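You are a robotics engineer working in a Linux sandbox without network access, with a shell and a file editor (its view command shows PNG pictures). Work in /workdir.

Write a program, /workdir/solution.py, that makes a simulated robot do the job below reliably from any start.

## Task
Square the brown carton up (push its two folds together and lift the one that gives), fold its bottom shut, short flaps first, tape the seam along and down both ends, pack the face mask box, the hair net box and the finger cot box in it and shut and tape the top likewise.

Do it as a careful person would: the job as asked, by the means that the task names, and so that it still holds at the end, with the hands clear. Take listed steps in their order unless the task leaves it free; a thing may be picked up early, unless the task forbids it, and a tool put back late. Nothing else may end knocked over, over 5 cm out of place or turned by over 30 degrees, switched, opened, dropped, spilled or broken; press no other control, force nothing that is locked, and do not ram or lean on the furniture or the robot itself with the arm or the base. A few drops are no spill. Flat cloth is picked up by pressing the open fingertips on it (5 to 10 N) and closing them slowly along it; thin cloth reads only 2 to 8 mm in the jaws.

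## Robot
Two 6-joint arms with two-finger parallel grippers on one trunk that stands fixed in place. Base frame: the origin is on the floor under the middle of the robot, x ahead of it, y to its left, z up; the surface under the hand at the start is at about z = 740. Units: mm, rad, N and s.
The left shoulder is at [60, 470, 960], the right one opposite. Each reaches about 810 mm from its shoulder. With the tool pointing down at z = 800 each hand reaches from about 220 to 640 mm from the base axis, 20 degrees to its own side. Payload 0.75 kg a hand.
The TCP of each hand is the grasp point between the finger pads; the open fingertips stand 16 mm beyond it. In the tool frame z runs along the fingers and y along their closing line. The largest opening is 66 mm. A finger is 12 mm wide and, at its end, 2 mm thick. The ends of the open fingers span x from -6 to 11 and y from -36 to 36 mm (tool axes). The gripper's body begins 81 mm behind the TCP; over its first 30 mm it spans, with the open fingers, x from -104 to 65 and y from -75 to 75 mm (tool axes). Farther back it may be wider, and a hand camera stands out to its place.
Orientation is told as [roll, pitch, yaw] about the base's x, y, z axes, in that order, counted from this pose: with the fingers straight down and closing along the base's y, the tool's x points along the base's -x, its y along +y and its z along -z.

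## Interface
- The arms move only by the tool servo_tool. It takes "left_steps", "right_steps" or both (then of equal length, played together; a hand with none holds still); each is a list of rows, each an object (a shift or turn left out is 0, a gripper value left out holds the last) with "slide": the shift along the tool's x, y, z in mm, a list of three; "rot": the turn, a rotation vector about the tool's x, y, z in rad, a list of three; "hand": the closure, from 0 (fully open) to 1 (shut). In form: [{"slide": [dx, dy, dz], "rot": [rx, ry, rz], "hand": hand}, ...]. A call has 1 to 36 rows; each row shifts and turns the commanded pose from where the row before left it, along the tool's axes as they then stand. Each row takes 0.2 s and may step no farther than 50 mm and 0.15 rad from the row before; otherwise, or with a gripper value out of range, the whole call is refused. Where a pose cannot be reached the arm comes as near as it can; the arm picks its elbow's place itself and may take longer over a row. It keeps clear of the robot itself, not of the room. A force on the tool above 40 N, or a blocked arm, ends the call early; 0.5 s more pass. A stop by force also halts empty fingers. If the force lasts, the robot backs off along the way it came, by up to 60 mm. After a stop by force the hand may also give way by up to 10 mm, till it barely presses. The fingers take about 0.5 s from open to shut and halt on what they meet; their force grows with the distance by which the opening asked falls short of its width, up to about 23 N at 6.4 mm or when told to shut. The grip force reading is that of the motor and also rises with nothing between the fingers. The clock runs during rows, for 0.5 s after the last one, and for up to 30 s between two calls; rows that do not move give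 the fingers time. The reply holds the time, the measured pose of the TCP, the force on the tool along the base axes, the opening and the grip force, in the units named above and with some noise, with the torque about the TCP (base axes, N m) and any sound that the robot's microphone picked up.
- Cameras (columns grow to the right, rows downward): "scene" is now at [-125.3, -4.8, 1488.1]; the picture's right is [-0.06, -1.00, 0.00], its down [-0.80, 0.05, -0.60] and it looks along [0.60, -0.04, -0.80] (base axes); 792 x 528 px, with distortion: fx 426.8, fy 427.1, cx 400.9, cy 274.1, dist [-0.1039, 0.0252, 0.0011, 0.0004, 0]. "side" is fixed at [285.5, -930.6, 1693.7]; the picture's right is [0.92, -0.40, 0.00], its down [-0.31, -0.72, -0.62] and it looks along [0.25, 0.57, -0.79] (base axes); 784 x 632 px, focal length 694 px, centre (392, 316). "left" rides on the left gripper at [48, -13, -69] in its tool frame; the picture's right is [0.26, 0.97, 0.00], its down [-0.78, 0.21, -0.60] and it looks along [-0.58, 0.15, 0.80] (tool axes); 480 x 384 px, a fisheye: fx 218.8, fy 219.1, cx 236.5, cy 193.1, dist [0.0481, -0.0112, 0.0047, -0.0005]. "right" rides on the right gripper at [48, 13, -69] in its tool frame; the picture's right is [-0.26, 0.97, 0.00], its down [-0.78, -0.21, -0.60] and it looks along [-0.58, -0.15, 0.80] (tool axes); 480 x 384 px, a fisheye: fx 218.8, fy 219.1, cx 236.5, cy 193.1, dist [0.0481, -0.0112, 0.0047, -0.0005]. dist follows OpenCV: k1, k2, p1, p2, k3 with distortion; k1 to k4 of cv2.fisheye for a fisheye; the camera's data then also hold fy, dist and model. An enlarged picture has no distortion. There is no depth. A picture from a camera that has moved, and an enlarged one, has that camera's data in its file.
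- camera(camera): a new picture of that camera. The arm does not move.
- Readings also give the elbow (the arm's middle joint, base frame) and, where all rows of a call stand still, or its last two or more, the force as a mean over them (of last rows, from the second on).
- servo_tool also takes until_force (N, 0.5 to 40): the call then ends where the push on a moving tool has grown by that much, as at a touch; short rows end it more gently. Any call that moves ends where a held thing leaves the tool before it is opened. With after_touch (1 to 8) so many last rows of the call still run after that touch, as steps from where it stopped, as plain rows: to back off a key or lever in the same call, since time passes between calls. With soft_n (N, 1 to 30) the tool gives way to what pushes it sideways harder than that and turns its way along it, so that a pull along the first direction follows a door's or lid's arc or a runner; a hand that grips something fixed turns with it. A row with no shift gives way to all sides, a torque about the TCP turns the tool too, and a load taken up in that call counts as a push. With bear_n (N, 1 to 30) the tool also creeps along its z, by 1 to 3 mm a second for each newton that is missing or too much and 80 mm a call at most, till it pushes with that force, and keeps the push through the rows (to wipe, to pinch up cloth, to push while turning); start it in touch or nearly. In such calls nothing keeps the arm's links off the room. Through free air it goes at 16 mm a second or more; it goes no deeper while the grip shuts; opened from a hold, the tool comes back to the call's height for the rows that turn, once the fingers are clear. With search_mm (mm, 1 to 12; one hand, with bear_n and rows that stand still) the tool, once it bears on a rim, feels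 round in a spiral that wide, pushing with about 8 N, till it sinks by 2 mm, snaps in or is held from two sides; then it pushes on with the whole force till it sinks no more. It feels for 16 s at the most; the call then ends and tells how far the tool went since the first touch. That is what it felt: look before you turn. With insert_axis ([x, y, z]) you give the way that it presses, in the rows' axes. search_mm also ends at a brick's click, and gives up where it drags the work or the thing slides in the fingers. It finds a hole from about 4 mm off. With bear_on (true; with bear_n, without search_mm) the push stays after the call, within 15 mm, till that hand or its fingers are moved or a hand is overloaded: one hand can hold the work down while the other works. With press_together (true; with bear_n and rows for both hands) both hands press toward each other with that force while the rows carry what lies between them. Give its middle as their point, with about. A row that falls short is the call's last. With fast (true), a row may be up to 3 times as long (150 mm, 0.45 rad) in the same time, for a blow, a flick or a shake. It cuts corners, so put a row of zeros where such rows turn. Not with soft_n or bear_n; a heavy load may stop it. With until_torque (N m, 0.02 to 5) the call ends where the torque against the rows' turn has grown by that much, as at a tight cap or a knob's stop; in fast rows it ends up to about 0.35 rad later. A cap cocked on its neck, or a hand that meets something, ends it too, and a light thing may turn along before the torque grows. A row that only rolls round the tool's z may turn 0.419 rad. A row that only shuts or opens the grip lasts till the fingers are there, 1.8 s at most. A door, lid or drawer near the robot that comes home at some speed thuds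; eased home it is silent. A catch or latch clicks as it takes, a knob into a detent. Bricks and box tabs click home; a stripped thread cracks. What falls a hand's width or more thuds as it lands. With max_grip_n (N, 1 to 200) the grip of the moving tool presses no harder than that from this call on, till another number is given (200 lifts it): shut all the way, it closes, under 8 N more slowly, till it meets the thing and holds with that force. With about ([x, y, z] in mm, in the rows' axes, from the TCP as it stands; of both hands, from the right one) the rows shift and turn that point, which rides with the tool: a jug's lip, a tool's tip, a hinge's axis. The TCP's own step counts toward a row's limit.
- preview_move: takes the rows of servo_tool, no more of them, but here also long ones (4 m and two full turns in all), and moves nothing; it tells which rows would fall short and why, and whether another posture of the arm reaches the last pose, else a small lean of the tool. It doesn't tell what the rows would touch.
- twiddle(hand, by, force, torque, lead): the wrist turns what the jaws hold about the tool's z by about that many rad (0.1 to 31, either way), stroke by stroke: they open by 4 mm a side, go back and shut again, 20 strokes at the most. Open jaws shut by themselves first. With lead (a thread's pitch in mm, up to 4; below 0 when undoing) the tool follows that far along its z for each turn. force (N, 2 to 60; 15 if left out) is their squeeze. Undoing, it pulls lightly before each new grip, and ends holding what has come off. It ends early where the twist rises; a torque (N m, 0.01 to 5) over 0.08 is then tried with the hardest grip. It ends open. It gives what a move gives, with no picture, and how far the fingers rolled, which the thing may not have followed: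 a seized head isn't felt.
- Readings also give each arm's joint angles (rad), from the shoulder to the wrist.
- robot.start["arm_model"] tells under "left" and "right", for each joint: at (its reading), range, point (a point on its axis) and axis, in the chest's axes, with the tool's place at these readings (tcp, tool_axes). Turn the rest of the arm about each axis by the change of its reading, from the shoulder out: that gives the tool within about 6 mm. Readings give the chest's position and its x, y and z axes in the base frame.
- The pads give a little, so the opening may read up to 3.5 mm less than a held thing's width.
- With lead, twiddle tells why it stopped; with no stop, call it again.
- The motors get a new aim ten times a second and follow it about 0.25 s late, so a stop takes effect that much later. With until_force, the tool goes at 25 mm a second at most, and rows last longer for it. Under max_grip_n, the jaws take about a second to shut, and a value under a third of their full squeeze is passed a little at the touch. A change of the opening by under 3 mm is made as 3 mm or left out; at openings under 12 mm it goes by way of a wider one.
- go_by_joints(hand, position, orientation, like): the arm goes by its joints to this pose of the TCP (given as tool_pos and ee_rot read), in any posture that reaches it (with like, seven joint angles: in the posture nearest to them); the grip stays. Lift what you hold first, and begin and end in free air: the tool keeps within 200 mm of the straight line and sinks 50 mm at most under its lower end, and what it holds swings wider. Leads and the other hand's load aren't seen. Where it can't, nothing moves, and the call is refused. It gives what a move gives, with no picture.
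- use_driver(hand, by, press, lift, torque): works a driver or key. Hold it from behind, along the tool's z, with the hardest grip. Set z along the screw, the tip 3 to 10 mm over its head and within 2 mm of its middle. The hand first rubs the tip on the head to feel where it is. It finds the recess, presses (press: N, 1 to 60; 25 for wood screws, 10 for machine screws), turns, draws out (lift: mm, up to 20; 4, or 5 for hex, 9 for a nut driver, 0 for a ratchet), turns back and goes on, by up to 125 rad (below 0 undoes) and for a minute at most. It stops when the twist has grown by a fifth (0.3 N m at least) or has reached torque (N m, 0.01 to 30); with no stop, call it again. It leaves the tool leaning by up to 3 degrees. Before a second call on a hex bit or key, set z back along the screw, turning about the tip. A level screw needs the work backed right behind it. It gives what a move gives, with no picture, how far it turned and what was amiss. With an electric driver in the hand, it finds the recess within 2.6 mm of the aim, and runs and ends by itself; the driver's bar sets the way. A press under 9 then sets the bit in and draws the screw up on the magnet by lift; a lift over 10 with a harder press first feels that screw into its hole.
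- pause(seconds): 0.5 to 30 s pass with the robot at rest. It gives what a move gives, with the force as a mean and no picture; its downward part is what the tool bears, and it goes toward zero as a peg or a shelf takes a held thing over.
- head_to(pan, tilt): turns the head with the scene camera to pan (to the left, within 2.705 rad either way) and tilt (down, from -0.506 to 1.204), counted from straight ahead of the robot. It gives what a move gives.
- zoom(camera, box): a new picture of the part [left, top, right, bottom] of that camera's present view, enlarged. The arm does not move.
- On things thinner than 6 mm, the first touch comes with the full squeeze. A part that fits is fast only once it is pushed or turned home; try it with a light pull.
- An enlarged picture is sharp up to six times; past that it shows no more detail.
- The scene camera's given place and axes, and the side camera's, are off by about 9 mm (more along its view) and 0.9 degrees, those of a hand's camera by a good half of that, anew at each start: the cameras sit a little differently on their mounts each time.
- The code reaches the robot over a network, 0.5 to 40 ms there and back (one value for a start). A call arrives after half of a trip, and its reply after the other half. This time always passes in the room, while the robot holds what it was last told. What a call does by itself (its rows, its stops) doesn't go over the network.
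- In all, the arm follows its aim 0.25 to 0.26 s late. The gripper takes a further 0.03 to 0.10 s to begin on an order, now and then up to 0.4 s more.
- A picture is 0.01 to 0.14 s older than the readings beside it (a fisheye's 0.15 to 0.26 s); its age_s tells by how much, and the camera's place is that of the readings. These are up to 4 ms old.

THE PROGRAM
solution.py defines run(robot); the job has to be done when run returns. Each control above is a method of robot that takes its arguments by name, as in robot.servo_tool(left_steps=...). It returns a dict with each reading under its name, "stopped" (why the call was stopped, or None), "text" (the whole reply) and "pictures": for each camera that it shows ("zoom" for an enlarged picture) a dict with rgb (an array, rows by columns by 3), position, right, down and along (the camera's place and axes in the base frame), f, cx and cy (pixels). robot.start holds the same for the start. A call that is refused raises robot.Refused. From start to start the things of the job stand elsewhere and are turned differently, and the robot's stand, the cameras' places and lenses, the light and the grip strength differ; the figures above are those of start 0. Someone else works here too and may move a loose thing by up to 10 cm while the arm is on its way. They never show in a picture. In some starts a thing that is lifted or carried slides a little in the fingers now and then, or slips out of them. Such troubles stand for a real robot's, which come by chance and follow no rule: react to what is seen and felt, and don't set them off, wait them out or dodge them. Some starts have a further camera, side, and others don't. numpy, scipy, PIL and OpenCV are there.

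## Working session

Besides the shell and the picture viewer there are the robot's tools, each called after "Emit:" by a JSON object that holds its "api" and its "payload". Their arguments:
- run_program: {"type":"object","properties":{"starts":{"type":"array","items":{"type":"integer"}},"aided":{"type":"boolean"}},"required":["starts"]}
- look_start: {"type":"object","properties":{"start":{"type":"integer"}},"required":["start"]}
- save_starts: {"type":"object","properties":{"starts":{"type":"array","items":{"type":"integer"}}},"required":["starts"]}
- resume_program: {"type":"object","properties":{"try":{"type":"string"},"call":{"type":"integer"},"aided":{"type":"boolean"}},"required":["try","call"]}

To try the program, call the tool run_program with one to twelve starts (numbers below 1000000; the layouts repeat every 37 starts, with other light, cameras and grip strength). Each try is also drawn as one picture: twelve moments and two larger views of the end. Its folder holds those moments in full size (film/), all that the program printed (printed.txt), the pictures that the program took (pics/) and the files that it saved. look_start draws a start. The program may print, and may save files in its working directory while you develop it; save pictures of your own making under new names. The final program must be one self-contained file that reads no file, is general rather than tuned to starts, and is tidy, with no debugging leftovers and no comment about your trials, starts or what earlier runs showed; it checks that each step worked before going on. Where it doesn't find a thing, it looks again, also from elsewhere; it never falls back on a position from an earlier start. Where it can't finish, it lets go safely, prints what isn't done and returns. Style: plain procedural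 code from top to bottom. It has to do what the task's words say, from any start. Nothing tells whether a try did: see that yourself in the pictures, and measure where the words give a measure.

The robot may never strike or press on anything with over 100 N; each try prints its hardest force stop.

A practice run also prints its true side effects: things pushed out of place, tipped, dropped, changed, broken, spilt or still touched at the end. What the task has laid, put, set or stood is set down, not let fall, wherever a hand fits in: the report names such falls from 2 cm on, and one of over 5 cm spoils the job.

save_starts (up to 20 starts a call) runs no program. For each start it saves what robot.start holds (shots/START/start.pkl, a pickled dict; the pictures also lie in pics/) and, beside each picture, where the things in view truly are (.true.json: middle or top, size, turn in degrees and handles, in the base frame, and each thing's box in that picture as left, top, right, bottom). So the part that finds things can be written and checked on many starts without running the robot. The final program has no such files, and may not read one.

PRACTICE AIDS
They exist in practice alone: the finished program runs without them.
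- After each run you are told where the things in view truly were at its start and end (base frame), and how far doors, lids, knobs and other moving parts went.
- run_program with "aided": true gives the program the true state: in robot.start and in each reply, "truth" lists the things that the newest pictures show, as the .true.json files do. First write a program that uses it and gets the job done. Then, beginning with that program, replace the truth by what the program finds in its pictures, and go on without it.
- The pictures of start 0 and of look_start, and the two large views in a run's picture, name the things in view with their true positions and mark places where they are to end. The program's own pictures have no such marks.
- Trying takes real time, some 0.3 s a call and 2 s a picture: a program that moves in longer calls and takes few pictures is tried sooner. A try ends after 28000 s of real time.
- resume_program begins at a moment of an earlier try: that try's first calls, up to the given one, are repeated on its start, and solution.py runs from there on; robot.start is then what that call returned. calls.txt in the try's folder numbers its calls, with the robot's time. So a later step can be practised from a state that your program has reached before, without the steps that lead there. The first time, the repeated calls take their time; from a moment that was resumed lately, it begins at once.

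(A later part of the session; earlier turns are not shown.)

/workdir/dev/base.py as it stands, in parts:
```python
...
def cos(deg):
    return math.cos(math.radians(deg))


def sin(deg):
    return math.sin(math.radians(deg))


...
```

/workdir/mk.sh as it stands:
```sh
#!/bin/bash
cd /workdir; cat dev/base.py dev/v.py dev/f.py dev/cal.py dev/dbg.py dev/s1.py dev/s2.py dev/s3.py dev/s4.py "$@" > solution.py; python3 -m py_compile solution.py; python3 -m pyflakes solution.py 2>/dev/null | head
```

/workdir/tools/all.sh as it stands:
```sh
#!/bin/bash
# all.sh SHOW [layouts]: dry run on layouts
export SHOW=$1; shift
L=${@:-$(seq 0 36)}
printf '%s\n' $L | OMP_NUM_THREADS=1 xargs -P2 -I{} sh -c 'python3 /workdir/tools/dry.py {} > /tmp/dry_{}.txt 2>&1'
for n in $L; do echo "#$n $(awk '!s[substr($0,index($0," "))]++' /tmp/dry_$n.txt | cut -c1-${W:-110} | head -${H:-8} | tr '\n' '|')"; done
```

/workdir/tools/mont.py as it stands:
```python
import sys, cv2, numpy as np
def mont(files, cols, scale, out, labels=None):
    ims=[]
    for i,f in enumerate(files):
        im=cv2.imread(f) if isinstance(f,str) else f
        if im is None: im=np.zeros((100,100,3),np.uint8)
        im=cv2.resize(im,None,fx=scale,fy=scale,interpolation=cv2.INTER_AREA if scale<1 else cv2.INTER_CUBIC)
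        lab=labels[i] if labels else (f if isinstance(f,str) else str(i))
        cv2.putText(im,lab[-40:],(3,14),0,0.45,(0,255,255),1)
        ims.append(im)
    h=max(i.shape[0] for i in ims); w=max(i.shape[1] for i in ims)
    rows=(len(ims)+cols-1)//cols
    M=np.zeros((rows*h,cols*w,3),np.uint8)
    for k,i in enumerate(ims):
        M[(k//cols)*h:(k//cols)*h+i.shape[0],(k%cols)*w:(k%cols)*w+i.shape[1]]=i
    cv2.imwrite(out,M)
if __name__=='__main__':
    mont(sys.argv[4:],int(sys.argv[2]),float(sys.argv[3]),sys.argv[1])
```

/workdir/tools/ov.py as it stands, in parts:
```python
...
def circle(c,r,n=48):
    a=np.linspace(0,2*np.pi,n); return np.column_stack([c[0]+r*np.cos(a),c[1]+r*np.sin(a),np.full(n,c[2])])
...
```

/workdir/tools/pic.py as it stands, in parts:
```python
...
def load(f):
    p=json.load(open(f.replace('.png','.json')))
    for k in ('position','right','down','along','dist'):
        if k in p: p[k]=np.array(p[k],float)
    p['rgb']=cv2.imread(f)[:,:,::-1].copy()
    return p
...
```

```bash
cd /workdir; cat > tools/plot.py <<'E'
"""plot.py layouts: top view of layouts with the plan"""
import sys,json,glob,re,cv2,numpy as np
exec(open('/workdir/tools/mont.py').read().split("if __name__")[0])
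def px(p): return np.int32(np.stack([(330-p[...,1])*.42,(720-p[...,0])*.42],-1))
def rect(im,c,yaw,h,col):
    a=np.radians(yaw); u=np.array([np.cos(a),np.sin(a)]); v=np.array([-u[1],u[0]])
    cv2.polylines(im,[px(np.array([np.array(c[:2])+i*u*h[0]+j*v*h[1] for i,j in((1,1),(1,-1),(-1,-1),(-1,1))]))],True,col,1,cv2.LINE_AA)
ims=[]
for n in sys.argv[1:]:
    T={}
    for g in glob.glob(f'/workdir/shots/{n}/pics/*.true.json'):
        for t in json.load(open(g))['things']: T[t['name']]=t
    im=np.full((270,480,3),255,np.uint8)
    for k in range(200,701,100): cv2.line(im,px(np.array([k,400])),px(np.array([k,-900])),(235,)*3)
    for k in range(-800,301,100): cv2.line(im,px(np.array([100,k])),px(np.array([800,k])),(235 if k else 180,)*3)
    for k,t in T.items():
        if k.endswith(' box') or k=='order tray': rect(im,t['centre'],t['yaw'],np.array(t['size'])/2,(200,0,0))
    t=T.get('red tape gun')
    if t:
        d=np.array(t['centre'])-t['handles'][0]; a=np.degrees(np.arctan2(d[1],d[0]))-10.3; u=np.array([np.cos(np.radians(a)),np.sin(np.radians(a))]); v=np.array([-u[1],u[0]])
        hub=np.array(t['handles'][0][:2])+u*127.5+v*27; cv2.circle(im,px(hub),23,(0,0,220)); rect(im,hub-u*120-v*27,a,(67,12),(0,0,220)); rect(im,hub+u*85-v*42,a,(32,27),(0,0,220))
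    txt=open(f'/tmp/dry_{n}.txt').read()
    for tag,h,col in(('work',(124,88),(0,160,0)),('square',(205,137),(0,120,200))):
        m=re.search(tag+r' \[([-\d ]+)\]',txt)
        if m: x=list(map(float,m.group(1).split())); rect(im,x,x[2],h,col)
    ims.append(im)
mont(ims,3,1,'/workdir/view/m.png',sys.argv[1:])
E
python3 tools/plot.py 10 5 8 31 34 17 26 19 12; grep PLAN /tmp/dry_10.txt
```

```text
4 PLAN work [375 -245 -65] cost0.32 [1 1 1]
4 PLAN square [390 -300 -80 85] cost0.39 [1. 1. 0. 1. 1. 0.3 1. 0.7]
11 PLAN square [390 -300 -80 85] cost0.19 [1. 1. 0. 1. 1. 0.3 1. 0.7]
11 PLAN square [390 -300 -80 85] cost0.19 [1. 1. 0. 1. 1. 0.3 1. 0.7]
```

View /workdir/view/m.png

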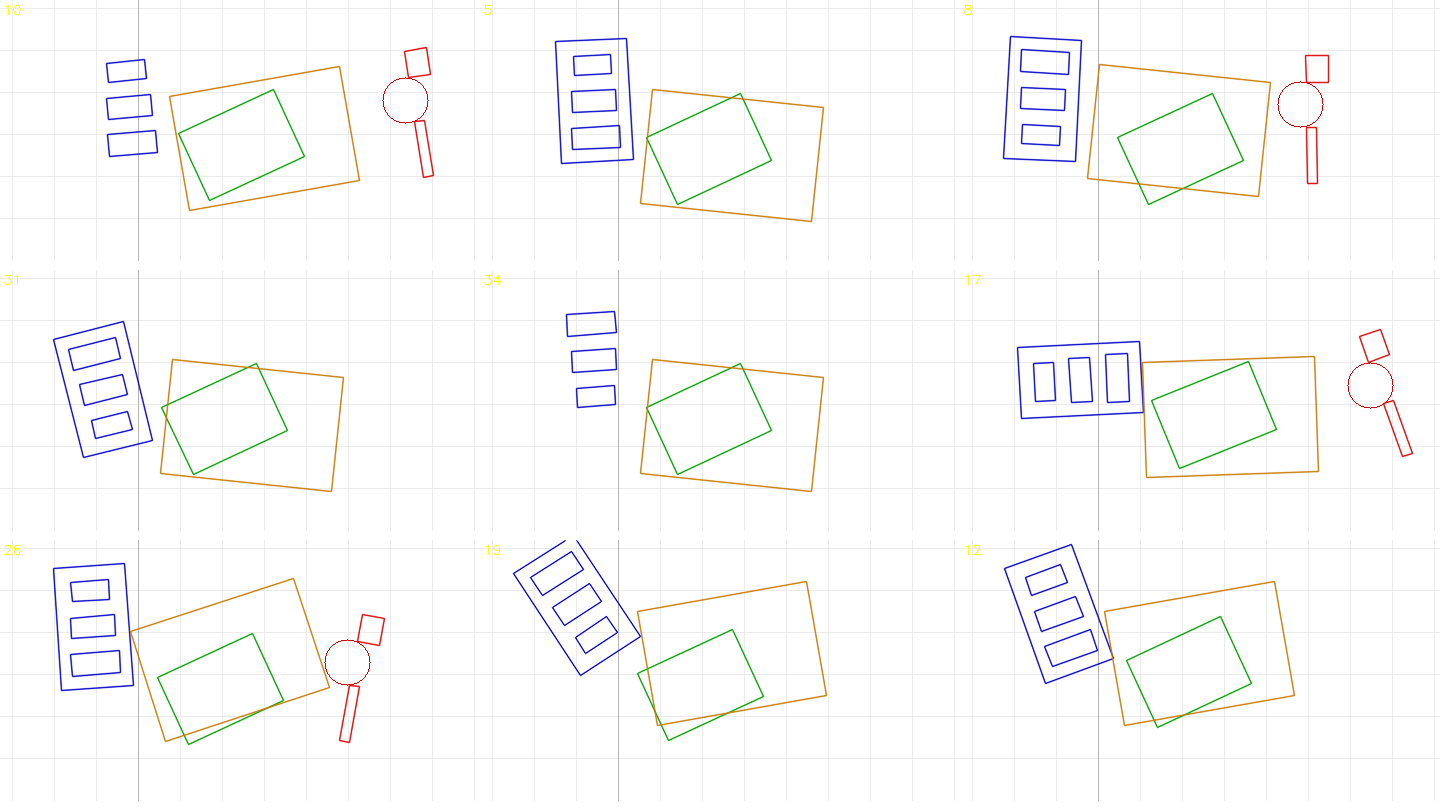

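Emit:
{"api": "run_program", "payload": {"starts": [0,1,3,20,25,12], "aided": true}}

```text
start 0: the program ran to its end; ended at 436 s after 255 calls; force stops 0; side effects: carton back bottom is still touched; carton front bottom is still touched; picture: runs/080_start0/film.png
truly, at the start (base frame, mm): face mask box middle [514.0, 204.0, 765.0], turned -106.0 degrees; brown carton inside top [358.0, -85.0, 828.0], turned -90.0 degrees; hair net box middle [429.0, 228.0, 763.0], turned -106.0 degrees; finger cot box middle [346.0, 251.0, 761.0], turned -106.0 degrees; brown carton left bottom flap middle [313.0, -50.0, 749.0], turned to 0.0 degrees (shut 90.0, open 0.0); brown carton front bottom flap middle [309.0, -85.0, 742.0], turned to 0.0 degrees (shut 90.0, open 0.0); brown carton left wall middle [403.0, -50.0, 749.0], turned to 2.0 degrees (shut 90.0, open 0.0); order tray middle [429.0, 228.0, 745.0], turned -106.0 degrees; brown carton back bottom flap middle [309.0, -255.0, 752.0], turned to 0.0 degrees (shut 90.0, open 0.0); brown carton back wall middle [403.0, -255.0, 752.0], turned to 178.0 degrees (shut 90.0, open 0.0); brown carton right bottom flap middle [313.0, -290.0, 745.0], turned to -0.0 degrees (shut 90.0, open 0.0); brown carton left top flap middle [493.0, -50.0, 749.0], turned to 0.0 degrees (shut 90.0, open 0.0); brown carton front top flap middle [497.0, -85.0, 742.0], turned to 0.0 degrees (shut 90.0, open 0.0); brown carton right wall middle [403.0, -290.0, 745.0], turned to 2.0 degrees (shut 90.0, open 0.0); brown carton back top flap middle [497.0, -255.0, 752.0], turned to 0.0 degrees (shut 90.0, open 0.0); brown carton right top flap middle [493.0, -290.0, 745.0], turned to -0.0 degrees (shut 90.0, open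 0.0)
truly, at the end (base frame, mm): brown carton middle [283.0, -232.0, 876.0], turned -62.0 degrees; face mask box middle [514.0, 204.0, 765.0], turned -106.0 degrees; brown carton inside top [359.0, -192.0, 921.0], turned -62.0 degrees; hair net box middle [429.0, 228.0, 763.0], turned -106.0 degrees; finger cot box middle [346.0, 251.0, 761.0], turned -106.0 degrees; brown carton left bottom flap middle [322.0, -126.0, 923.0], turned to 90.0 degrees (shut 90.0, open 0.0); brown carton left wall middle [304.0, -87.0, 876.0], turned to 87.7 degrees (shut 90.0, open 0.0); brown carton back bottom flap middle [401.0, -177.0, 927.0], turned to 90.3 degrees (shut 90.0, open 0.0); brown carton front bottom flap middle [321.0, -212.0, 927.0], turned to 90.3 degrees (shut 90.0, open 0.0); brown carton back wall middle [439.0, -157.0, 876.0], turned to 92.3 degrees (shut 90.0, open 0.0); brown carton left top flap middle [304.0, -87.0, 786.0], turned to 0.0 degrees (shut 90.0, open 0.0); brown carton right bottom flap middle [399.0, -263.0, 923.0], turned to 90.0 degrees (shut 90.0, open 0.0); brown carton back top flap middle [440.0, -156.0, 783.0], turned to -1.0 degrees (shut 90.0, open 0.0); brown carton front top flap middle [284.0, -232.0, 783.0], turned to 2.4 degrees (shut 90.0, open 0.0); brown carton right wall middle [418.0, -302.0, 876.0], turned to 87.7 degrees (shut 90.0, open 0.0); brown carton right top flap middle [418.0, -302.0, 787.0], turned to -0.0 degrees (shut 90.0, open 0.0)
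truly, parts that move: brown carton left bottom flap turns from 90 (shut) to 0 (open) degrees: 0 at the start, 0 to 99.2 on the way, 90 at the end; brown carton front bottom flap turns from 90 (shut) to 0 (open) degrees: 0 at the start, -1.5 to 90.3 on the way, 90.3 at the end; brown carton left wall turns from 90 (shut) to 0 (open) degrees: 2 at the start, 2 to 116.3 on the way, 87.7 at the end; brown carton back bottom flap turns from 90 (shut) to 0 (open) degrees: 0 at the start, -1.2 to 90.3 on the way, 90.3 at the end; brown carton back wall turns from 90 (shut) to 0 (open) degrees: 178 at the start, 63.7 to 178 on the way, 92.3 at the end; brown carton right bottom flap turns from 90 (shut) to 0 (open) degrees: -0 at the start, -0 to 113.3 on the way, 90 at the end; brown carton left top flap turns from 90 (shut) to 0 (open) degrees: 0 at the start, 0 to 0 on the way, 0 at the end; brown carton front top flap turns from 90 (shut) to 0 (open) degrees: 0 at the start, -0.9 to 2.4 on the way, 2.4 at the end

start 1: the program ran to its end; ended at 562 s after 349 calls; force stops 0; side effects: carton back bottom is still touched; carton front bottom is still touched; picture: runs/080_start1/film.png
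truly, at the start (base frame, mm): brown carton middle [382.0, -240.0, 742.0], turned -41.0 degrees; face mask box middle [482.0, 40.0, 765.0], turned -126.0 degrees; brown carton inside top [352.0, -273.0, 828.0], turned -41.0 degrees; hair net box middle [411.0, 92.0, 763.0], turned -126.0 degrees; finger cot box middle [342.0, 143.0, 761.0], turned -126.0 degrees; brown carton front bottom flap middle [320.0, -310.0, 742.0], turned to 0.0 degrees (shut 90.0, open 0.0); brown carton left bottom flap middle [296.0, -284.0, 749.0], turned to 0.0 degrees (shut 90.0, open 0.0); brown carton left wall middle [355.0, -216.0, 749.0], turned to 2.0 degrees (shut 90.0, open 0.0); brown carton back bottom flap middle [448.0, -422.0, 752.0], turned to 0.0 degrees (shut 90.0, open 0.0); order tray middle [411.0, 92.0, 745.0], turned -126.0 degrees; brown carton back wall middle [510.0, -352.0, 752.0], turned to 178.0 degrees (shut 90.0, open 0.0); brown carton right bottom flap middle [477.0, -442.0, 745.0], turned to -0.0 degrees (shut 90.0, open 0.0); brown carton left top flap middle [415.0, -149.0, 749.0], turned to 0.0 degrees (shut 90.0, open 0.0); brown carton front top flap middle [444.0, -169.0, 742.0], turned to 0.0 degrees (shut 90.0, open 0.0); brown carton back top flap middle [571.0, -281.0, 752.0], turned to 0.0 degrees (shut 90.0, open 0.0); red tape gun middle [376.0, -584.0, 769.0], turned -19.0 degrees
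truly, at the end (base frame, mm): brown carton middle [290.0, -234.0, 876.0], turned -62.0 degrees; face mask box middle [487.0, 48.0, 765.0], turned -124.0 degrees; brown carton inside top [366.0, -193.0, 921.0], turned -62.0 degrees; hair net box middle [415.0, 97.0, 763.0], turned -124.0 degrees; finger cot box middle [343.0, 145.0, 761.0], turned -124.0 degrees; brown carton left bottom flap middle [329.0, -128.0, 923.0], turned to 90.0 degrees (shut 90.0, open 0.0); brown carton left wall middle [310.0, -89.0, 876.0], turned to 87.7 degrees (shut 90.0, open 0.0); brown carton back bottom flap middle [408.0, -178.0, 927.0], turned to 90.3 degrees (shut 90.0, open 0.0); brown carton front bottom flap middle [328.0, -214.0, 927.0], turned to 90.3 degrees (shut 90.0, open 0.0); brown carton back wall middle [446.0, -158.0, 876.0], turned to 92.3 degrees (shut 90.0, open 0.0); brown carton left top flap middle [310.0, -89.0, 786.0], turned to -0.2 degrees (shut 90.0, open 0.0); brown carton right bottom flap middle [406.0, -265.0, 923.0], turned to 90.0 degrees (shut 90.0, open 0.0); brown carton back top flap middle [446.0, -158.0, 783.0], turned to -1.1 degrees (shut 90.0, open 0.0); brown carton front top flap middle [291.0, -234.0, 783.0], turned to 2.5 degrees (shut 90.0, open 0.0); brown carton right wall middle [425.0, -303.0, 876.0], turned to 87.7 degrees (shut 90.0, open 0.0); brown carton right top flap middle [425.0, -304.0, 787.0], turned to -0.0 degrees (shut 90.0, open 0.0)
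truly, parts that move: brown carton front bottom flap turns from 90 (shut) to 0 (open) degrees: 0 at the start, -1.3 to 90.3 on the way, 90.3 at the end; brown carton left bottom flap turns from 90 (shut) to 0 (open) degrees: 0 at the start, 0 to 100.7 on the way, 90 at the end; brown carton left wall turns from 90 (shut) to 0 (open) degrees: 2 at the start, 2 to 117.9 on the way, 87.7 at the end; brown carton back bottom flap turns from 90 (shut) to 0 (open) degrees: 0 at the start, -2.2 to 90.3 on the way, 90.3 at the end; brown carton back wall turns from 90 (shut) to 0 (open) degrees: 178 at the start, 62.1 to 178 on the way, 92.3 at the end; brown carton right bottom flap turns from 90 (shut) to 0 (open) degrees: -0 at the start, -0 to 113.9 on the way, 90 at the end; brown carton left top flap turns from 90 (shut) to 0 (open) degrees: 0 at the start, -0.2 to 0 on the way, -0.2 at the end; brown carton front top flap turns from 90 (shut) to 0 (open) degrees: 0 at the start, -0.4 to 2.5 on the way, 2.5 at the end

start 3: the program ran to its end; ended at 559 s after 356 calls; force stops 0; side effects: carton back bottom is still touched; carton front bottom is still touched; picture: runs/080_start3/film.png
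truly, at the start (base frame, mm): brown carton middle [261.0, -124.0, 742.0], turned -85.0 degrees; face mask box middle [300.0, 184.0, 765.0], turned 109.0 degrees; brown carton inside top [216.0, -128.0, 828.0], turned -85.0 degrees; hair net box middle [384.0, 213.0, 763.0], turned 109.0 degrees; finger cot box middle [465.0, 241.0, 761.0], turned 109.0 degrees; brown carton left top flap middle [347.0, -82.0, 749.0], turned to 0.0 degrees (shut 90.0, open 0.0); brown carton front top flap middle [354.0, -117.0, 742.0], turned to 0.0 degrees (shut 90.0, open 0.0); brown carton left wall middle [258.0, -89.0, 749.0], turned to 2.0 degrees (shut 90.0, open 0.0); brown carton back top flap middle [368.0, -286.0, 752.0], turned to 0.0 degrees (shut 90.0, open 0.0); brown carton back wall middle [274.0, -294.0, 752.0], turned to 178.0 degrees (shut 90.0, open 0.0); brown carton left bottom flap middle [168.0, -97.0, 749.0], turned to 0.0 degrees (shut 90.0, open 0.0); brown carton front bottom flap middle [167.0, -132.0, 742.0], turned to 0.0 degrees (shut 90.0, open 0.0); brown carton back bottom flap middle [180.0, -301.0, 752.0], turned to 0.0 degrees (shut 90.0, open 0.0); order tray middle [384.0, 213.0, 745.0], turned 109.0 degrees; red tape gun middle [320.0, -487.0, 769.0], turned 25.0 degrees
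truly, at the end (base frame, mm): brown carton middle [278.0, -228.0, 876.0], turned -62.0 degrees; face mask box middle [300.0, 184.0, 765.0], turned 109.0 degrees; brown carton inside top [355.0, -187.0, 921.0], turned -62.0 degrees; hair net box middle [384.0, 213.0, 763.0], turned 109.0 degrees; finger cot box middle [465.0, 241.0, 761.0], turned 109.0 degrees; brown carton left bottom flap middle [319.0, -121.0, 923.0], turned to 90.0 degrees (shut 90.0, open 0.0); brown carton left wall middle [300.0, -82.0, 876.0], turned to 87.7 degrees (shut 90.0, open 0.0); brown carton back bottom flap middle [397.0, -173.0, 927.0], turned to 90.3 degrees (shut 90.0, open 0.0); brown carton front bottom flap middle [317.0, -208.0, 927.0], turned to 90.0 degrees (shut 90.0, open 0.0); brown carton back wall middle [435.0, -153.0, 876.0], turned to 92.3 degrees (shut 90.0, open 0.0); brown carton left top flap middle [300.0, -83.0, 787.0], turned to 0.0 degrees (shut 90.0, open 0.0); brown carton right bottom flap middle [395.0, -259.0, 923.0], turned to 90.0 degrees (shut 90.0, open 0.0); brown carton back top flap middle [435.0, -153.0, 783.0], turned to -0.2 degrees (shut 90.0, open 0.0); brown carton front top flap middle [280.0, -227.0, 783.0], turned to 2.1 degrees (shut 90.0, open 0.0); brown carton right wall middle [414.0, -298.0, 876.0], turned to 87.7 degrees (shut 90.0, open 0.0); brown carton right top flap middle [413.0, -298.0, 787.0], turned to -0.0 degrees (shut 90.0, open 0.0)
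truly, parts that move: brown carton left top flap turns from 90 (shut) to 0 (open) degrees: 0 at the start, 0 to 0 on the way, 0 at the end; brown carton front top flap turns from 90 (shut) to 0 (open) degrees: 0 at the start, -0.7 to 2.1 on the way, 2.1 at the end; brown carton left wall turns from 90 (shut) to 0 (open) degrees: 2 at the start, 2 to 115.6 on the way, 87.7 at the end; brown carton back top flap turns from 90 (shut) to 0 (open) degrees: 0 at the start, -0.2 to 2.8 on the way, -0.2 at the end; brown carton back wall turns from 90 (shut) to 0 (open) degrees: 178 at the start, 64.4 to 178 on the way, 92.3 at the end; brown carton left bottom flap turns from 90 (shut) to 0 (open) degrees: 0 at the start, 0 to 97.3 on the way, 90 at the end; brown carton front bottom flap turns from 90 (shut) to 0 (open) degrees: 0 at the start, -1.3 to 90 on the way, 90 at the end; brown carton back bottom flap turns from 90 (shut) to 0 (open) degrees: 0 at the start, -1 to 90.3 on the way, 90.3 at the end
solution.py:1034: UserWarning: Optimal rotation is not uniquely or poorly defined for the given sets of vectors.
  R = Rotation.align_vectors(B - B.mean(0), A - A.mean(0))[0].as_matrix()

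start 20: the program ran to its end; ended at 280 s after 124 calls; force stops 0; side effects: none; picture: runs/080_start20/film.png
truly, at the start (base frame, mm): brown carton middle [353.0, -135.0, 742.0], turned -90.0 degrees; face mask box middle [383.0, 160.0, 765.0], turned 96.0 degrees; brown carton inside top [308.0, -135.0, 828.0], turned -90.0 degrees; hair net box middle [471.0, 169.0, 763.0], turned 96.0 degrees; finger cot box middle [557.0, 178.0, 761.0], turned 96.0 degrees; brown carton back wall middle [353.0, -305.0, 752.0], turned to 178.0 degrees (shut 90.0, open 0.0); brown carton left wall middle [353.0, -100.0, 749.0], turned to 2.0 degrees (shut 90.0, open 0.0); brown carton back top flap middle [447.0, -305.0, 752.0], turned to 0.0 degrees (shut 90.0, open 0.0); brown carton back bottom flap middle [259.0, -305.0, 752.0], turned to 0.0 degrees (shut 90.0, open 0.0); brown carton front top flap middle [447.0, -135.0, 742.0], turned to 0.0 degrees (shut 90.0, open 0.0); brown carton front bottom flap middle [259.0, -135.0, 742.0], turned to 0.0 degrees (shut 90.0, open 0.0); brown carton left top flap middle [443.0, -100.0, 749.0], turned to 0.0 degrees (shut 90.0, open 0.0); brown carton left bottom flap middle [263.0, -100.0, 749.0], turned to 0.0 degrees (shut 90.0, open 0.0); order tray middle [471.0, 169.0, 745.0], turned 96.0 degrees; red tape gun middle [373.0, -550.0, 769.0], turned 0.0 degrees
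truly, at the end (base frame, mm): brown carton middle [353.0, -135.0, 742.0], turned -90.0 degrees; face mask box middle [383.0, 160.0, 765.0], turned 96.0 degrees; brown carton inside top [308.0, -135.0, 828.0], turned -90.0 degrees; hair net box middle [471.0, 169.0, 763.0], turned 96.0 degrees; finger cot box middle [557.0, 178.0, 761.0], turned 96.0 degrees; brown carton left bottom flap middle [263.0, -100.0, 749.0], turned to 0.0 degrees (shut 90.0, open 0.0); brown carton front bottom flap middle [259.0, -135.0, 742.0], turned to 0.0 degrees (shut 90.0, open 0.0); brown carton left wall middle [353.0, -100.0, 749.0], turned to 2.0 degrees (shut 90.0, open 0.0); brown carton back bottom flap middle [259.0, -305.0, 752.0], turned to 0.0 degrees (shut 90.0, open 0.0); brown carton right bottom flap middle [263.0, -340.0, 745.0], turned to -0.0 degrees (shut 90.0, open 0.0); brown carton back wall middle [353.0, -305.0, 752.0], turned to 178.0 degrees (shut 90.0, open 0.0); red tape gun middle [373.0, -550.0, 769.0], turned 0.0 degrees; brown carton left top flap middle [443.0, -100.0, 749.0], turned to 0.0 degrees (shut 90.0, open 0.0); brown carton front top flap middle [447.0, -135.0, 742.0], turned to 0.0 degrees (shut 90.0, open 0.0); brown carton right wall middle [353.0, -340.0, 745.0], turned to 2.0 degrees (shut 90.0, open 0.0); brown carton back top flap middle [447.0, -305.0, 752.0], turned to 0.0 degrees (shut 90.0, open 0.0)
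truly, parts that move: brown carton back wall turns from 90 (shut) to 0 (open) degrees: 178 at the start, 178 to 178 on the way, 178 at the end; brown carton left wall turns from 90 (shut) to 0 (open) degrees: 2 at the start, 2 to 2 on the way, 2 at the end; brown carton back top flap turns from 90 (shut) to 0 (open) degrees: 0 at the start, 0 to 0 on the way, 0 at the end; brown carton back bottom flap turns from 90 (shut) to 0 (open) degrees: 0 at the start, 0 to 0 on the way, 0 at the end; brown carton front top flap turns from 90 (shut) to 0 (open) degrees: 0 at the start, 0 to 0 on the way, 0 at the end; brown carton front bottom flap turns from 90 (shut) to 0 (open) degrees: 0 at the start, 0 to 0 on the way, 0 at the end; brown carton left top flap turns from 90 (shut) to 0 (open) degrees: 0 at the start, 0 to 0 on the way, 0 at the end; brown carton left bottom flap turns from 90 (shut) to 0 (open) degrees: 0 at the start, 0 to 0 on the way, 0 at the end
solution.py:1034: UserWarning: Optimal rotation is not uniquely or poorly defined for the given sets of vectors.
  R = Rotation.align_vectors(B - B.mean(0), A - A.mean(0))[0].as_matrix()
FAILED 124 the cameras cannot be calibrated

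start 25: the program ran to its end; ended at 394 s after 255 calls; force stops 0; side effects: carton right is still touched; carton back is still touched; carton left is still touched; picture: runs/080_start25/film.png
truly, at the start (base frame, mm): face mask box middle [268.0, 247.0, 765.0], turned 99.0 degrees; brown carton inside top [335.0, -130.0, 828.0], turned 10.0 degrees; hair net box middle [354.0, 261.0, 763.0], turned 99.0 degrees; finger cot box middle [439.0, 276.0, 761.0], turned 99.0 degrees; order tray middle [354.0, 261.0, 745.0], turned 99.0 degrees; brown carton left wall middle [293.0, -92.0, 749.0], turned to 2.0 degrees (shut 90.0, open 0.0); brown carton left top flap middle [278.0, -3.0, 749.0], turned to 0.0 degrees (shut 90.0, open 0.0); brown carton left bottom flap middle [308.0, -180.0, 749.0], turned to 0.0 degrees (shut 90.0, open 0.0); brown carton front top flap middle [312.0, 7.0, 742.0], turned to 0.0 degrees (shut 90.0, open 0.0); brown carton front bottom flap middle [343.0, -178.0, 742.0], turned to 0.0 degrees (shut 90.0, open 0.0); brown carton back top flap middle [479.0, 35.0, 752.0], turned to 0.0 degrees (shut 90.0, open 0.0); brown carton back wall middle [495.0, -57.0, 752.0], turned to 178.0 degrees (shut 90.0, open 0.0); brown carton back bottom flap middle [511.0, -150.0, 752.0], turned to 0.0 degrees (shut 90.0, open 0.0); brown carton right bottom flap middle [545.0, -140.0, 745.0], turned to -0.0 degrees (shut 90.0, open 0.0)
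truly, at the end (base frame, mm): brown carton middle [381.0, -140.0, 742.0], turned -59.0 degrees; face mask box middle [268.0, 247.0, 765.0], turned 99.0 degrees; brown carton inside top [343.0, -163.0, 829.0], turned -59.0 degrees; hair net box middle [354.0, 261.0, 763.0], turned 99.0 degrees; finger cot box middle [439.0, 276.0, 761.0], turned 99.0 degrees; brown carton left wall middle [324.0, -47.0, 829.0], turned to 81.6 degrees (shut 90.0, open 0.0); brown carton back wall middle [394.0, -161.0, 914.0], turned to 98.4 degrees (shut 90.0, open 0.0); brown carton right wall middle [451.0, -255.0, 828.0], turned to 81.6 degrees (shut 90.0, open 0.0); brown carton left top flap middle [401.0, 0.0, 829.0], turned to 0.0 degrees (shut 90.0, open 0.0); brown carton left bottom flap middle [247.0, -93.0, 829.0], turned to 0.0 degrees (shut 90.0, open 0.0); brown carton back top flap middle [474.0, -113.0, 914.0], turned to 0.0 degrees (shut 90.0, open 0.0); brown carton back bottom flap middle [314.0, -210.0, 914.0], turned to -0.1 degrees (shut 90.0, open 0.0); brown carton right top flap middle [528.0, -208.0, 827.0], turned to -0.0 degrees (shut 90.0, open 0.0); brown carton right bottom flap middle [374.0, -302.0, 827.0], turned to -0.0 degrees (shut 90.0, open 0.0); brown carton front top flap middle [461.0, -91.0, 742.0], turned to 0.0 degrees (shut 90.0, open 0.0); brown carton front bottom flap middle [301.0, -189.0, 742.0], turned to 0.0 degrees (shut 90.0, open 0.0)
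truly, parts that move: brown carton left wall turns from 90 (shut) to 0 (open) degrees: 2 at the start, 2 to 81.6 on the way, 81.6 at the end; brown carton left top flap turns from 90 (shut) to 0 (open) degrees: 0 at the start, 0 to 0 on the way, 0 at the end; brown carton left bottom flap turns from 90 (shut) to 0 (open) degrees: 0 at the start, 0 to 0 on the way, 0 at the end; brown carton front top flap turns from 90 (shut) to 0 (open) degrees: 0 at the start, 0 to 0 on the way, 0 at the end; brown carton front bottom flap turns from 90 (shut) to 0 (open) degrees: 0 at the start, 0 to 0 on the way, 0 at the end; brown carton back top flap turns from 90 (shut) to 0 (open) degrees: 0 at the start, 0 to 0 on the way, 0 at the end; brown carton back wall turns from 90 (shut) to 0 (open) degrees: 178 at the start, 98.4 to 178 on the way, 98.4 at the end; brown carton back bottom flap turns from 90 (shut) to 0 (open) degrees: 0 at the start, -0.1 to 0 on the way, -0.1 at the end
FAILED 255 a move was stopped: an arm fell short

start 12: the program ran to its end; ended at 112 s after 55 calls; force stops 0; side effects: none; picture: runs/080_start12/film.png
truly, at the start (base frame, mm): face mask box middle [462.0, 65.0, 765.0], turned 110.0 degrees; brown carton inside top [506.0, -188.0, 828.0], turned -103.0 degrees; hair net box middle [544.0, 95.0, 763.0], turned 110.0 degrees; finger cot box middle [625.0, 125.0, 761.0], turned 110.0 degrees; brown carton front bottom flap middle [458.0, -177.0, 742.0], turned to 0.0 degrees (shut 90.0, open 0.0); brown carton left bottom flap middle [469.0, -144.0, 749.0], turned to 0.0 degrees (shut 90.0, open 0.0); brown carton back bottom flap middle [421.0, -343.0, 752.0], turned to 0.0 degrees (shut 90.0, open 0.0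); brown carton right bottom flap middle [417.0, -378.0, 745.0], turned to -0.0 degrees (shut 90.0, open 0.0); brown carton left wall middle [557.0, -163.0, 749.0], turned to 2.0 degrees (shut 90.0, open 0.0); brown carton back wall middle [512.0, -363.0, 752.0], turned to 178.0 degrees (shut 90.0, open 0.0); brown carton right wall middle [505.0, -398.0, 745.0], turned to 2.0 degrees (shut 90.0, open 0.0); brown carton left top flap middle [645.0, -183.0, 749.0], turned to 0.0 degrees (shut 90.0, open 0.0); brown carton front top flap middle [641.0, -218.0, 742.0], turned to 0.0 degrees (shut 90.0, open 0.0); brown carton back top flap middle [604.0, -384.0, 752.0], turned to 0.0 degrees (shut 90.0, open 0.0); order tray middle [544.0, 95.0, 745.0], turned 110.0 degrees
truly, at the end (base frame, mm): face mask box middle [462.0, 65.0, 765.0], turned 110.0 degrees; brown carton inside top [506.0, -188.0, 828.0], turned -103.0 degrees; hair net box middle [544.0, 95.0, 763.0], turned 110.0 degrees; finger cot box middle [625.0, 125.0, 761.0], turned 110.0 degrees; brown carton left wall middle [557.0, -163.0, 749.0], turned to 2.0 degrees (shut 90.0, open 0.0); brown carton front bottom flap middle [458.0, -177.0, 742.0], turned to 0.0 degrees (shut 90.0, open 0.0); brown carton left bottom flap middle [469.0, -144.0, 749.0], turned to 0.0 degrees (shut 90.0, open 0.0); brown carton back wall middle [512.0, -363.0, 752.0], turned to 178.0 degrees (shut 90.0, open 0.0); brown carton front top flap middle [641.0, -218.0, 742.0], turned to 0.0 degrees (shut 90.0, open 0.0); brown carton left top flap middle [645.0, -183.0, 749.0], turned to 0.0 degrees (shut 90.0, open 0.0); brown carton back bottom flap middle [421.0, -343.0, 752.0], turned to 0.0 degrees (shut 90.0, open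 0.0); brown carton back top flap middle [604.0, -384.0, 752.0], turned to 0.0 degrees (shut 90.0, open 0.0); brown carton right wall middle [505.0, -398.0, 745.0], turned to 2.0 degrees (shut 90.0, open 0.0); brown carton right bottom flap middle [417.0, -378.0, 745.0], turned to -0.0 degrees (shut 90.0, open 0.0); red tape gun middle [530.0, -577.0, 769.0], turned 26.0 degrees; order tray middle [544.0, 95.0, 745.0], turned 110.0 degrees
truly, parts that move: brown carton front bottom flap turns from 90 (shut) to 0 (open) degrees: 0 at the start, 0 to 0 on the way, 0 at the end; brown carton left bottom flap turns from 90 (shut) to 0 (open) degrees: 0 at the start, 0 to 0 on the way, 0 at the end; brown carton back bottom flap turns from 90 (shut) to 0 (open) degrees: 0 at the start, 0 to 0 on the way, 0 at the end; brown carton right bottom flap turns from 90 (shut) to 0 (open) degrees: -0 at the start, -0 to -0 on the way, -0 at the end; brown carton left wall turns from 90 (shut) to 0 (open) degrees: 2 at the start, 2 to 2 on the way, 2 at the end; brown carton back wall turns from 90 (shut) to 0 (open) degrees: 178 at the start, 178 to 178 on the way, 178 at the end; brown carton right wall turns from 90 (shut) to 0 (open) degrees: 2 at the start, 2 to 2 on the way, 2 at the end; brown carton left top flap turns from 90 (shut) to 0 (open) degrees: 0 at the start, 0 to 0 on the way, 0 at the end
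FAILED 55 the finger cot box cannot be seen
```

```bash
cd /workdir; for n in 20 25 12; do echo "== $n"; grep -v '^\[' runs/080_start$n/notes.txt | cut -c1-170 | tail -${T:-32}; done
```

```text
== 20
8 SEEN carton wide [351 -233 -91] bad0.49 d0.4 c[353 -220 747] yaw-90 sh2 B-/-/-/0 T-/-/-/0
42 SEEN carton [352 -234 -91] bad0.51 d0.4 c[353 -220 747] yaw-90 sh2 B-/-/-/0 T-/-/-/0
44 SEEN carton wide [352 -234 -91] bad0.50 d0.4 c[353 -220 747] yaw-90 sh2 B-/-/-/0 T-/-/-/0
47 SEEN carton left [347 -233 -90] bad0.30 d0.7 c[353 -220 747] yaw-90 sh2 B0/-/0/0 T0/-/0/0
49 SEEN carton [343 -232 -90] bad0.12 d0.4 c[353 -220 747] yaw-90 sh2 B0/-/0/0 T0/-/0/0
83 SEEN carton [352 -234 -91] bad0.48 d0.4 c[353 -220 747] yaw-90 sh2 B-/-/-/0 T-/-/-/0
85 SEEN carton [352 -234 -91] bad0.49 d0.4 c[353 -220 747] yaw-90 sh2 B-/-/-/0 T-/-/-/0
119 SEEN carton [352 -234 -92] bad0.50 d0.4 c[353 -220 747] yaw-90 sh2 B-/-/-/0 T-/-/-/0
121 SEEN carton wide [352 -234 -91] bad0.50 d0.4 c[353 -220 747] yaw-90 sh2 B-/-/-/0 T-/-/-/0
124 SEEN carton left [347 -233 -90] bad0.31 d0.6 c[353 -220 747] yaw-90 sh2 B0/-/0/0 T0/-/0/0
FAILED the cameras cannot be calibrated
== 25
171 SEEN carton [401 -157 -59] bad0.06 d0.4 c[397 -159 747] yaw-59 sh2 B0/-0/0/-0 T0/-/0/0
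179 SEEN carton [399 -159 -59] bad0.05 d0.5
179 PLAN square [410 -165 -80 65] cost0.18 [1. 1. 1. 0.9 1. 1. 1. 0.8]
181 SEEN carton [399 -159 -59] bad0.06 d0.5
184 SEEN carton [400 -159 -59] bad0.07 d0.4 c[396 -161 747] yaw-59 sh2 B0/-0/0/-0 T0/-/0/0
192 SEEN carton [400 -160 -59] bad0.05 d0.5
192 PLAN square [410 -165 -80 65] cost0.18 [1. 1. 1. 0.9 1. 1. 1. 0.8]
194 SEEN carton [400 -160 -59] bad0.06 d0.5
197 SEEN carton [400 -160 -59] bad0.05 d0.4 c[396 -162 747] yaw-59 sh2 B0/-0/0/-0 T0/-/0/0
205 SEEN carton [399 -161 -59] bad0.05 d0.5
205 PLAN square [410 -165 -80 65] cost0.18 [1. 1. 1. 0.9 1. 1. 1. 0.8]
207 SEEN carton [399 -161 -59] bad0.07 d0.5
210 SEEN carton [399 -161 -59] bad0.06 d0.4 c[396 -163 747] yaw-59 sh2 B0/-0/0/-0 T0/-/0/0
218 SEEN carton [399 -161 -60] bad0.05 d0.5
218 PLAN square [410 -165 -80 65] cost0.18 [1. 1. 1. 0.9 1. 1. 1. 0.8]
220 SEEN carton [399 -161 -60] bad0.05 d0.4
223 SEEN carton [399 -161 -60] bad0.06 d0.4 c[396 -163 747] yaw-60 sh2 B0/-0/0/-0 T0/-/0/0
229 MARK prepared
231 SEEN carton [400 -161 -60] bad0.06 d0.4
235 SEEN carton [400 -161 -60] bad0.07 d0.5 c[396 -163 747] yaw-60 sh2 B0/-0/0/-0 T0/-/0/0
238 touch 2.7 c[396 -163 747] yaw-60 sh2 B0/-0/0/-0 T0/-/0/0
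247 pressed c[395 -161 747] yaw-60 sh2 B0/-0/0/-0 T0/-/0/0 | l p[296 25 757] e[0 0 1] r0.3 F[-9 18 2] w0 | r p[489 -310 773] e[0 1 -2] r0.2 F[10 -11 -1] w66
248 lifted c[395 -162 754] yaw-60 sh7 B0/-0/0/-0 T0/-/0/0 | l p[297 24 758] e[1 -2 2] r0.5 F[-8 16 1] w0 | r p[488 -311 787] e[-1 1 -3] r0.3 F[8 -11 -3] w66
249 arc 20 c[393 -161 770] yaw-60 sh18 B0/-0/0/-0 T0/-/0/0 | l p[296 24 757] e[0 -2 1] r0.4 F[-5 8 0] w0 | r p[484 -307 820] e[0 -4 -7] r0.7 F[4 -8 -3] w66
250 arc 35 c[389 -151 791] yaw-60 sh33 B0/-0/0/-0 T0/-/0/0 | l p[295 25 756] e[0 -1 0] r0.2 F[-4 6 0] w0 | r p[475 -288 860] e[1 -3 -6] r0.5 F[5 -4 -4] w66
251 arc 60 c[389 -153 815] yaw-60 sh56 B0/-0/0/-0 T0/-/0/0 | l p[307 4 755] e[-2 1 0] r0.3 F[-4 8 4] w0 | r p[464 -269 910] e[3 -5 -6] r0.9 F[1 -2 -3] w66
REACH 252 left (row 6: the arm can't take that pose from this posture; short by 5.0 m
252 arc 75 c[395 -164 824] yaw-59 sh69 B0/-0/0/-0 T0/-/0/0 | l p[318 -21 752] e[-7 4 -2] r2.3 F[-3 6 4] w0 | r p[462 -265 927] e[3 -6 -6] r0.8 F[2 -1 -2] w66
REACH 253 left (row 4: joint 6 at its end (1 is at the shoulder); short by 3.0 mm and
253 arc 93 c[387 -151 828] yaw-59 sh82 B0/-0/0/-0 T0/-/0/0 | l p[318 -22 751] e[-6 3 -2] r5.7 F[-2 6 4] w0 | r p[446 -236 936] e[14 -23 -3] r0.8 F[3 -1 1] w66
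REACH 255 left (row 1: the arm can't take that pose from this posture; short by 15.0
FAILED a move was stopped: an arm fell short
== 12
8 SEEN carton wide [558 -277 -102] bad0.38 d0.3 c[531 -280 748] yaw-102 sh2 B-/-0/-/0 T-/-/-/-
42 SEEN carton [558 -277 -102] bad0.40 d0.3 c[531 -280 748] yaw-102 sh2 B-/-0/-/0 T-/-/-/-
42 CAL 15 / 15 rms0.42 scene [-8.3 6. 7.5 -0.1 0.8 -1.5] L [0.5 0.3 -0.3 0.9 -3. 1.6] R [0.4 0.2 -0.4 -4.6 0.8 -0.8]
44 SEEN tape gun wide [555 -560 25] bad0.36 d0.4 err[-1. -6.]
46 SEEN face mask box wide [468 57 -71] bad0.02 d0.2 err[6. -8.]
48 SEEN hair net box wide [550 86 -71] bad0.02 d0.3 err[6. -9.]
50 SEEN finger cot box wide [410 555 -30] bad1.00 d20.0 err[-215. 430.]
53 SEEN finger cot box left [629 109 -79] bad0.32 d3.7 err[4. -16.]
55 SEEN finger cot box right [647 86 -10] bad1.00 d20.0 err[22. -39.]
FAILED the finger cot box cannot be seen
```

```bash
cd /workdir; cat > tools/m.py <<'E'
"""m.py cols width files..."""
import sys,cv2
exec(open('/workdir/tools/mont.py').read().split("if __name__")[0])
cols,w=int(sys.argv[1]),int(sys.argv[2]); fs=sys.argv[3:]
ims=[cv2.imread(x) for x in fs]
mont([cv2.resize(i,(w,int(w*i.shape[0]/i.shape[1])),interpolation=cv2.INTER_AREA) for i in ims],cols,1,'/workdir/view/m.png',[f.split('start')[-1] for f in fs])
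E
ls runs/080_start20 runs/080_start20/pics | head -50 | tr '\n' ' '; python3 tools/m.py 3 560 runs/080_start20/ov_042* runs/080_start20/ov_049* runs/080_start20/ov_047* runs/080_start12/ov_042* runs/080_start12/ov_050* runs/080_start12/ov_053*; grep SEEN runs/080_start25/notes.txt | head -8
```

```text
runs/080_start20: calls.txt film film.png log.pkl notes.txt ov_008_carton.jpg ov_042_carton.jpg ov_044_carton.jpg ov_047_carton.jpg ov_049_carton.jpg ov_083_carton.jpg ov_085_carton.jpg ov_119_carton.jpg ov_121_carton.jpg ov_124_carton.jpg pics printed.txt solution.py  runs/080_start20/pics: 000_left.json 000_left.png 000_right.json 000_right.png 000_scene.json 000_scene.png 000_side.json 000_side.png 007_scene.json 007_scene.png 008_zoom.json 008_zoom.png 009_zoom.json 009_zoom.png 012_left.json 012_left.png 014_left.json 014_left.png 017_left.json 017_left.png 020_left.json 020_left.png 024_left.json 024_left.png 026_left.json 026_left.png 029_left.json 029_left.png 034_right.json 8 SEEN carton wide [426 -70 10] bad0.23 d0.5
42 SEEN carton [426 -70 10] bad0.24 d0.5
44 SEEN tape gun wide [371 -452 11] bad0.34 d0.4 err[5. -1.]
46 SEEN face mask box wide [271 246 -81] bad0.18 d0.2 err[3. -1.]
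48 SEEN hair net box wide [358 261 -81] bad0.02 d0.1 err[4. 0.]
50 SEEN finger cot box wide [443 276 -80] bad0.02 d0.2 err[4. -0.]
51 SEEN tray [357 265 -82] bad0.49 d4.0
54 SEEN carton [416 -72 10] bad0.09 d0.5
```

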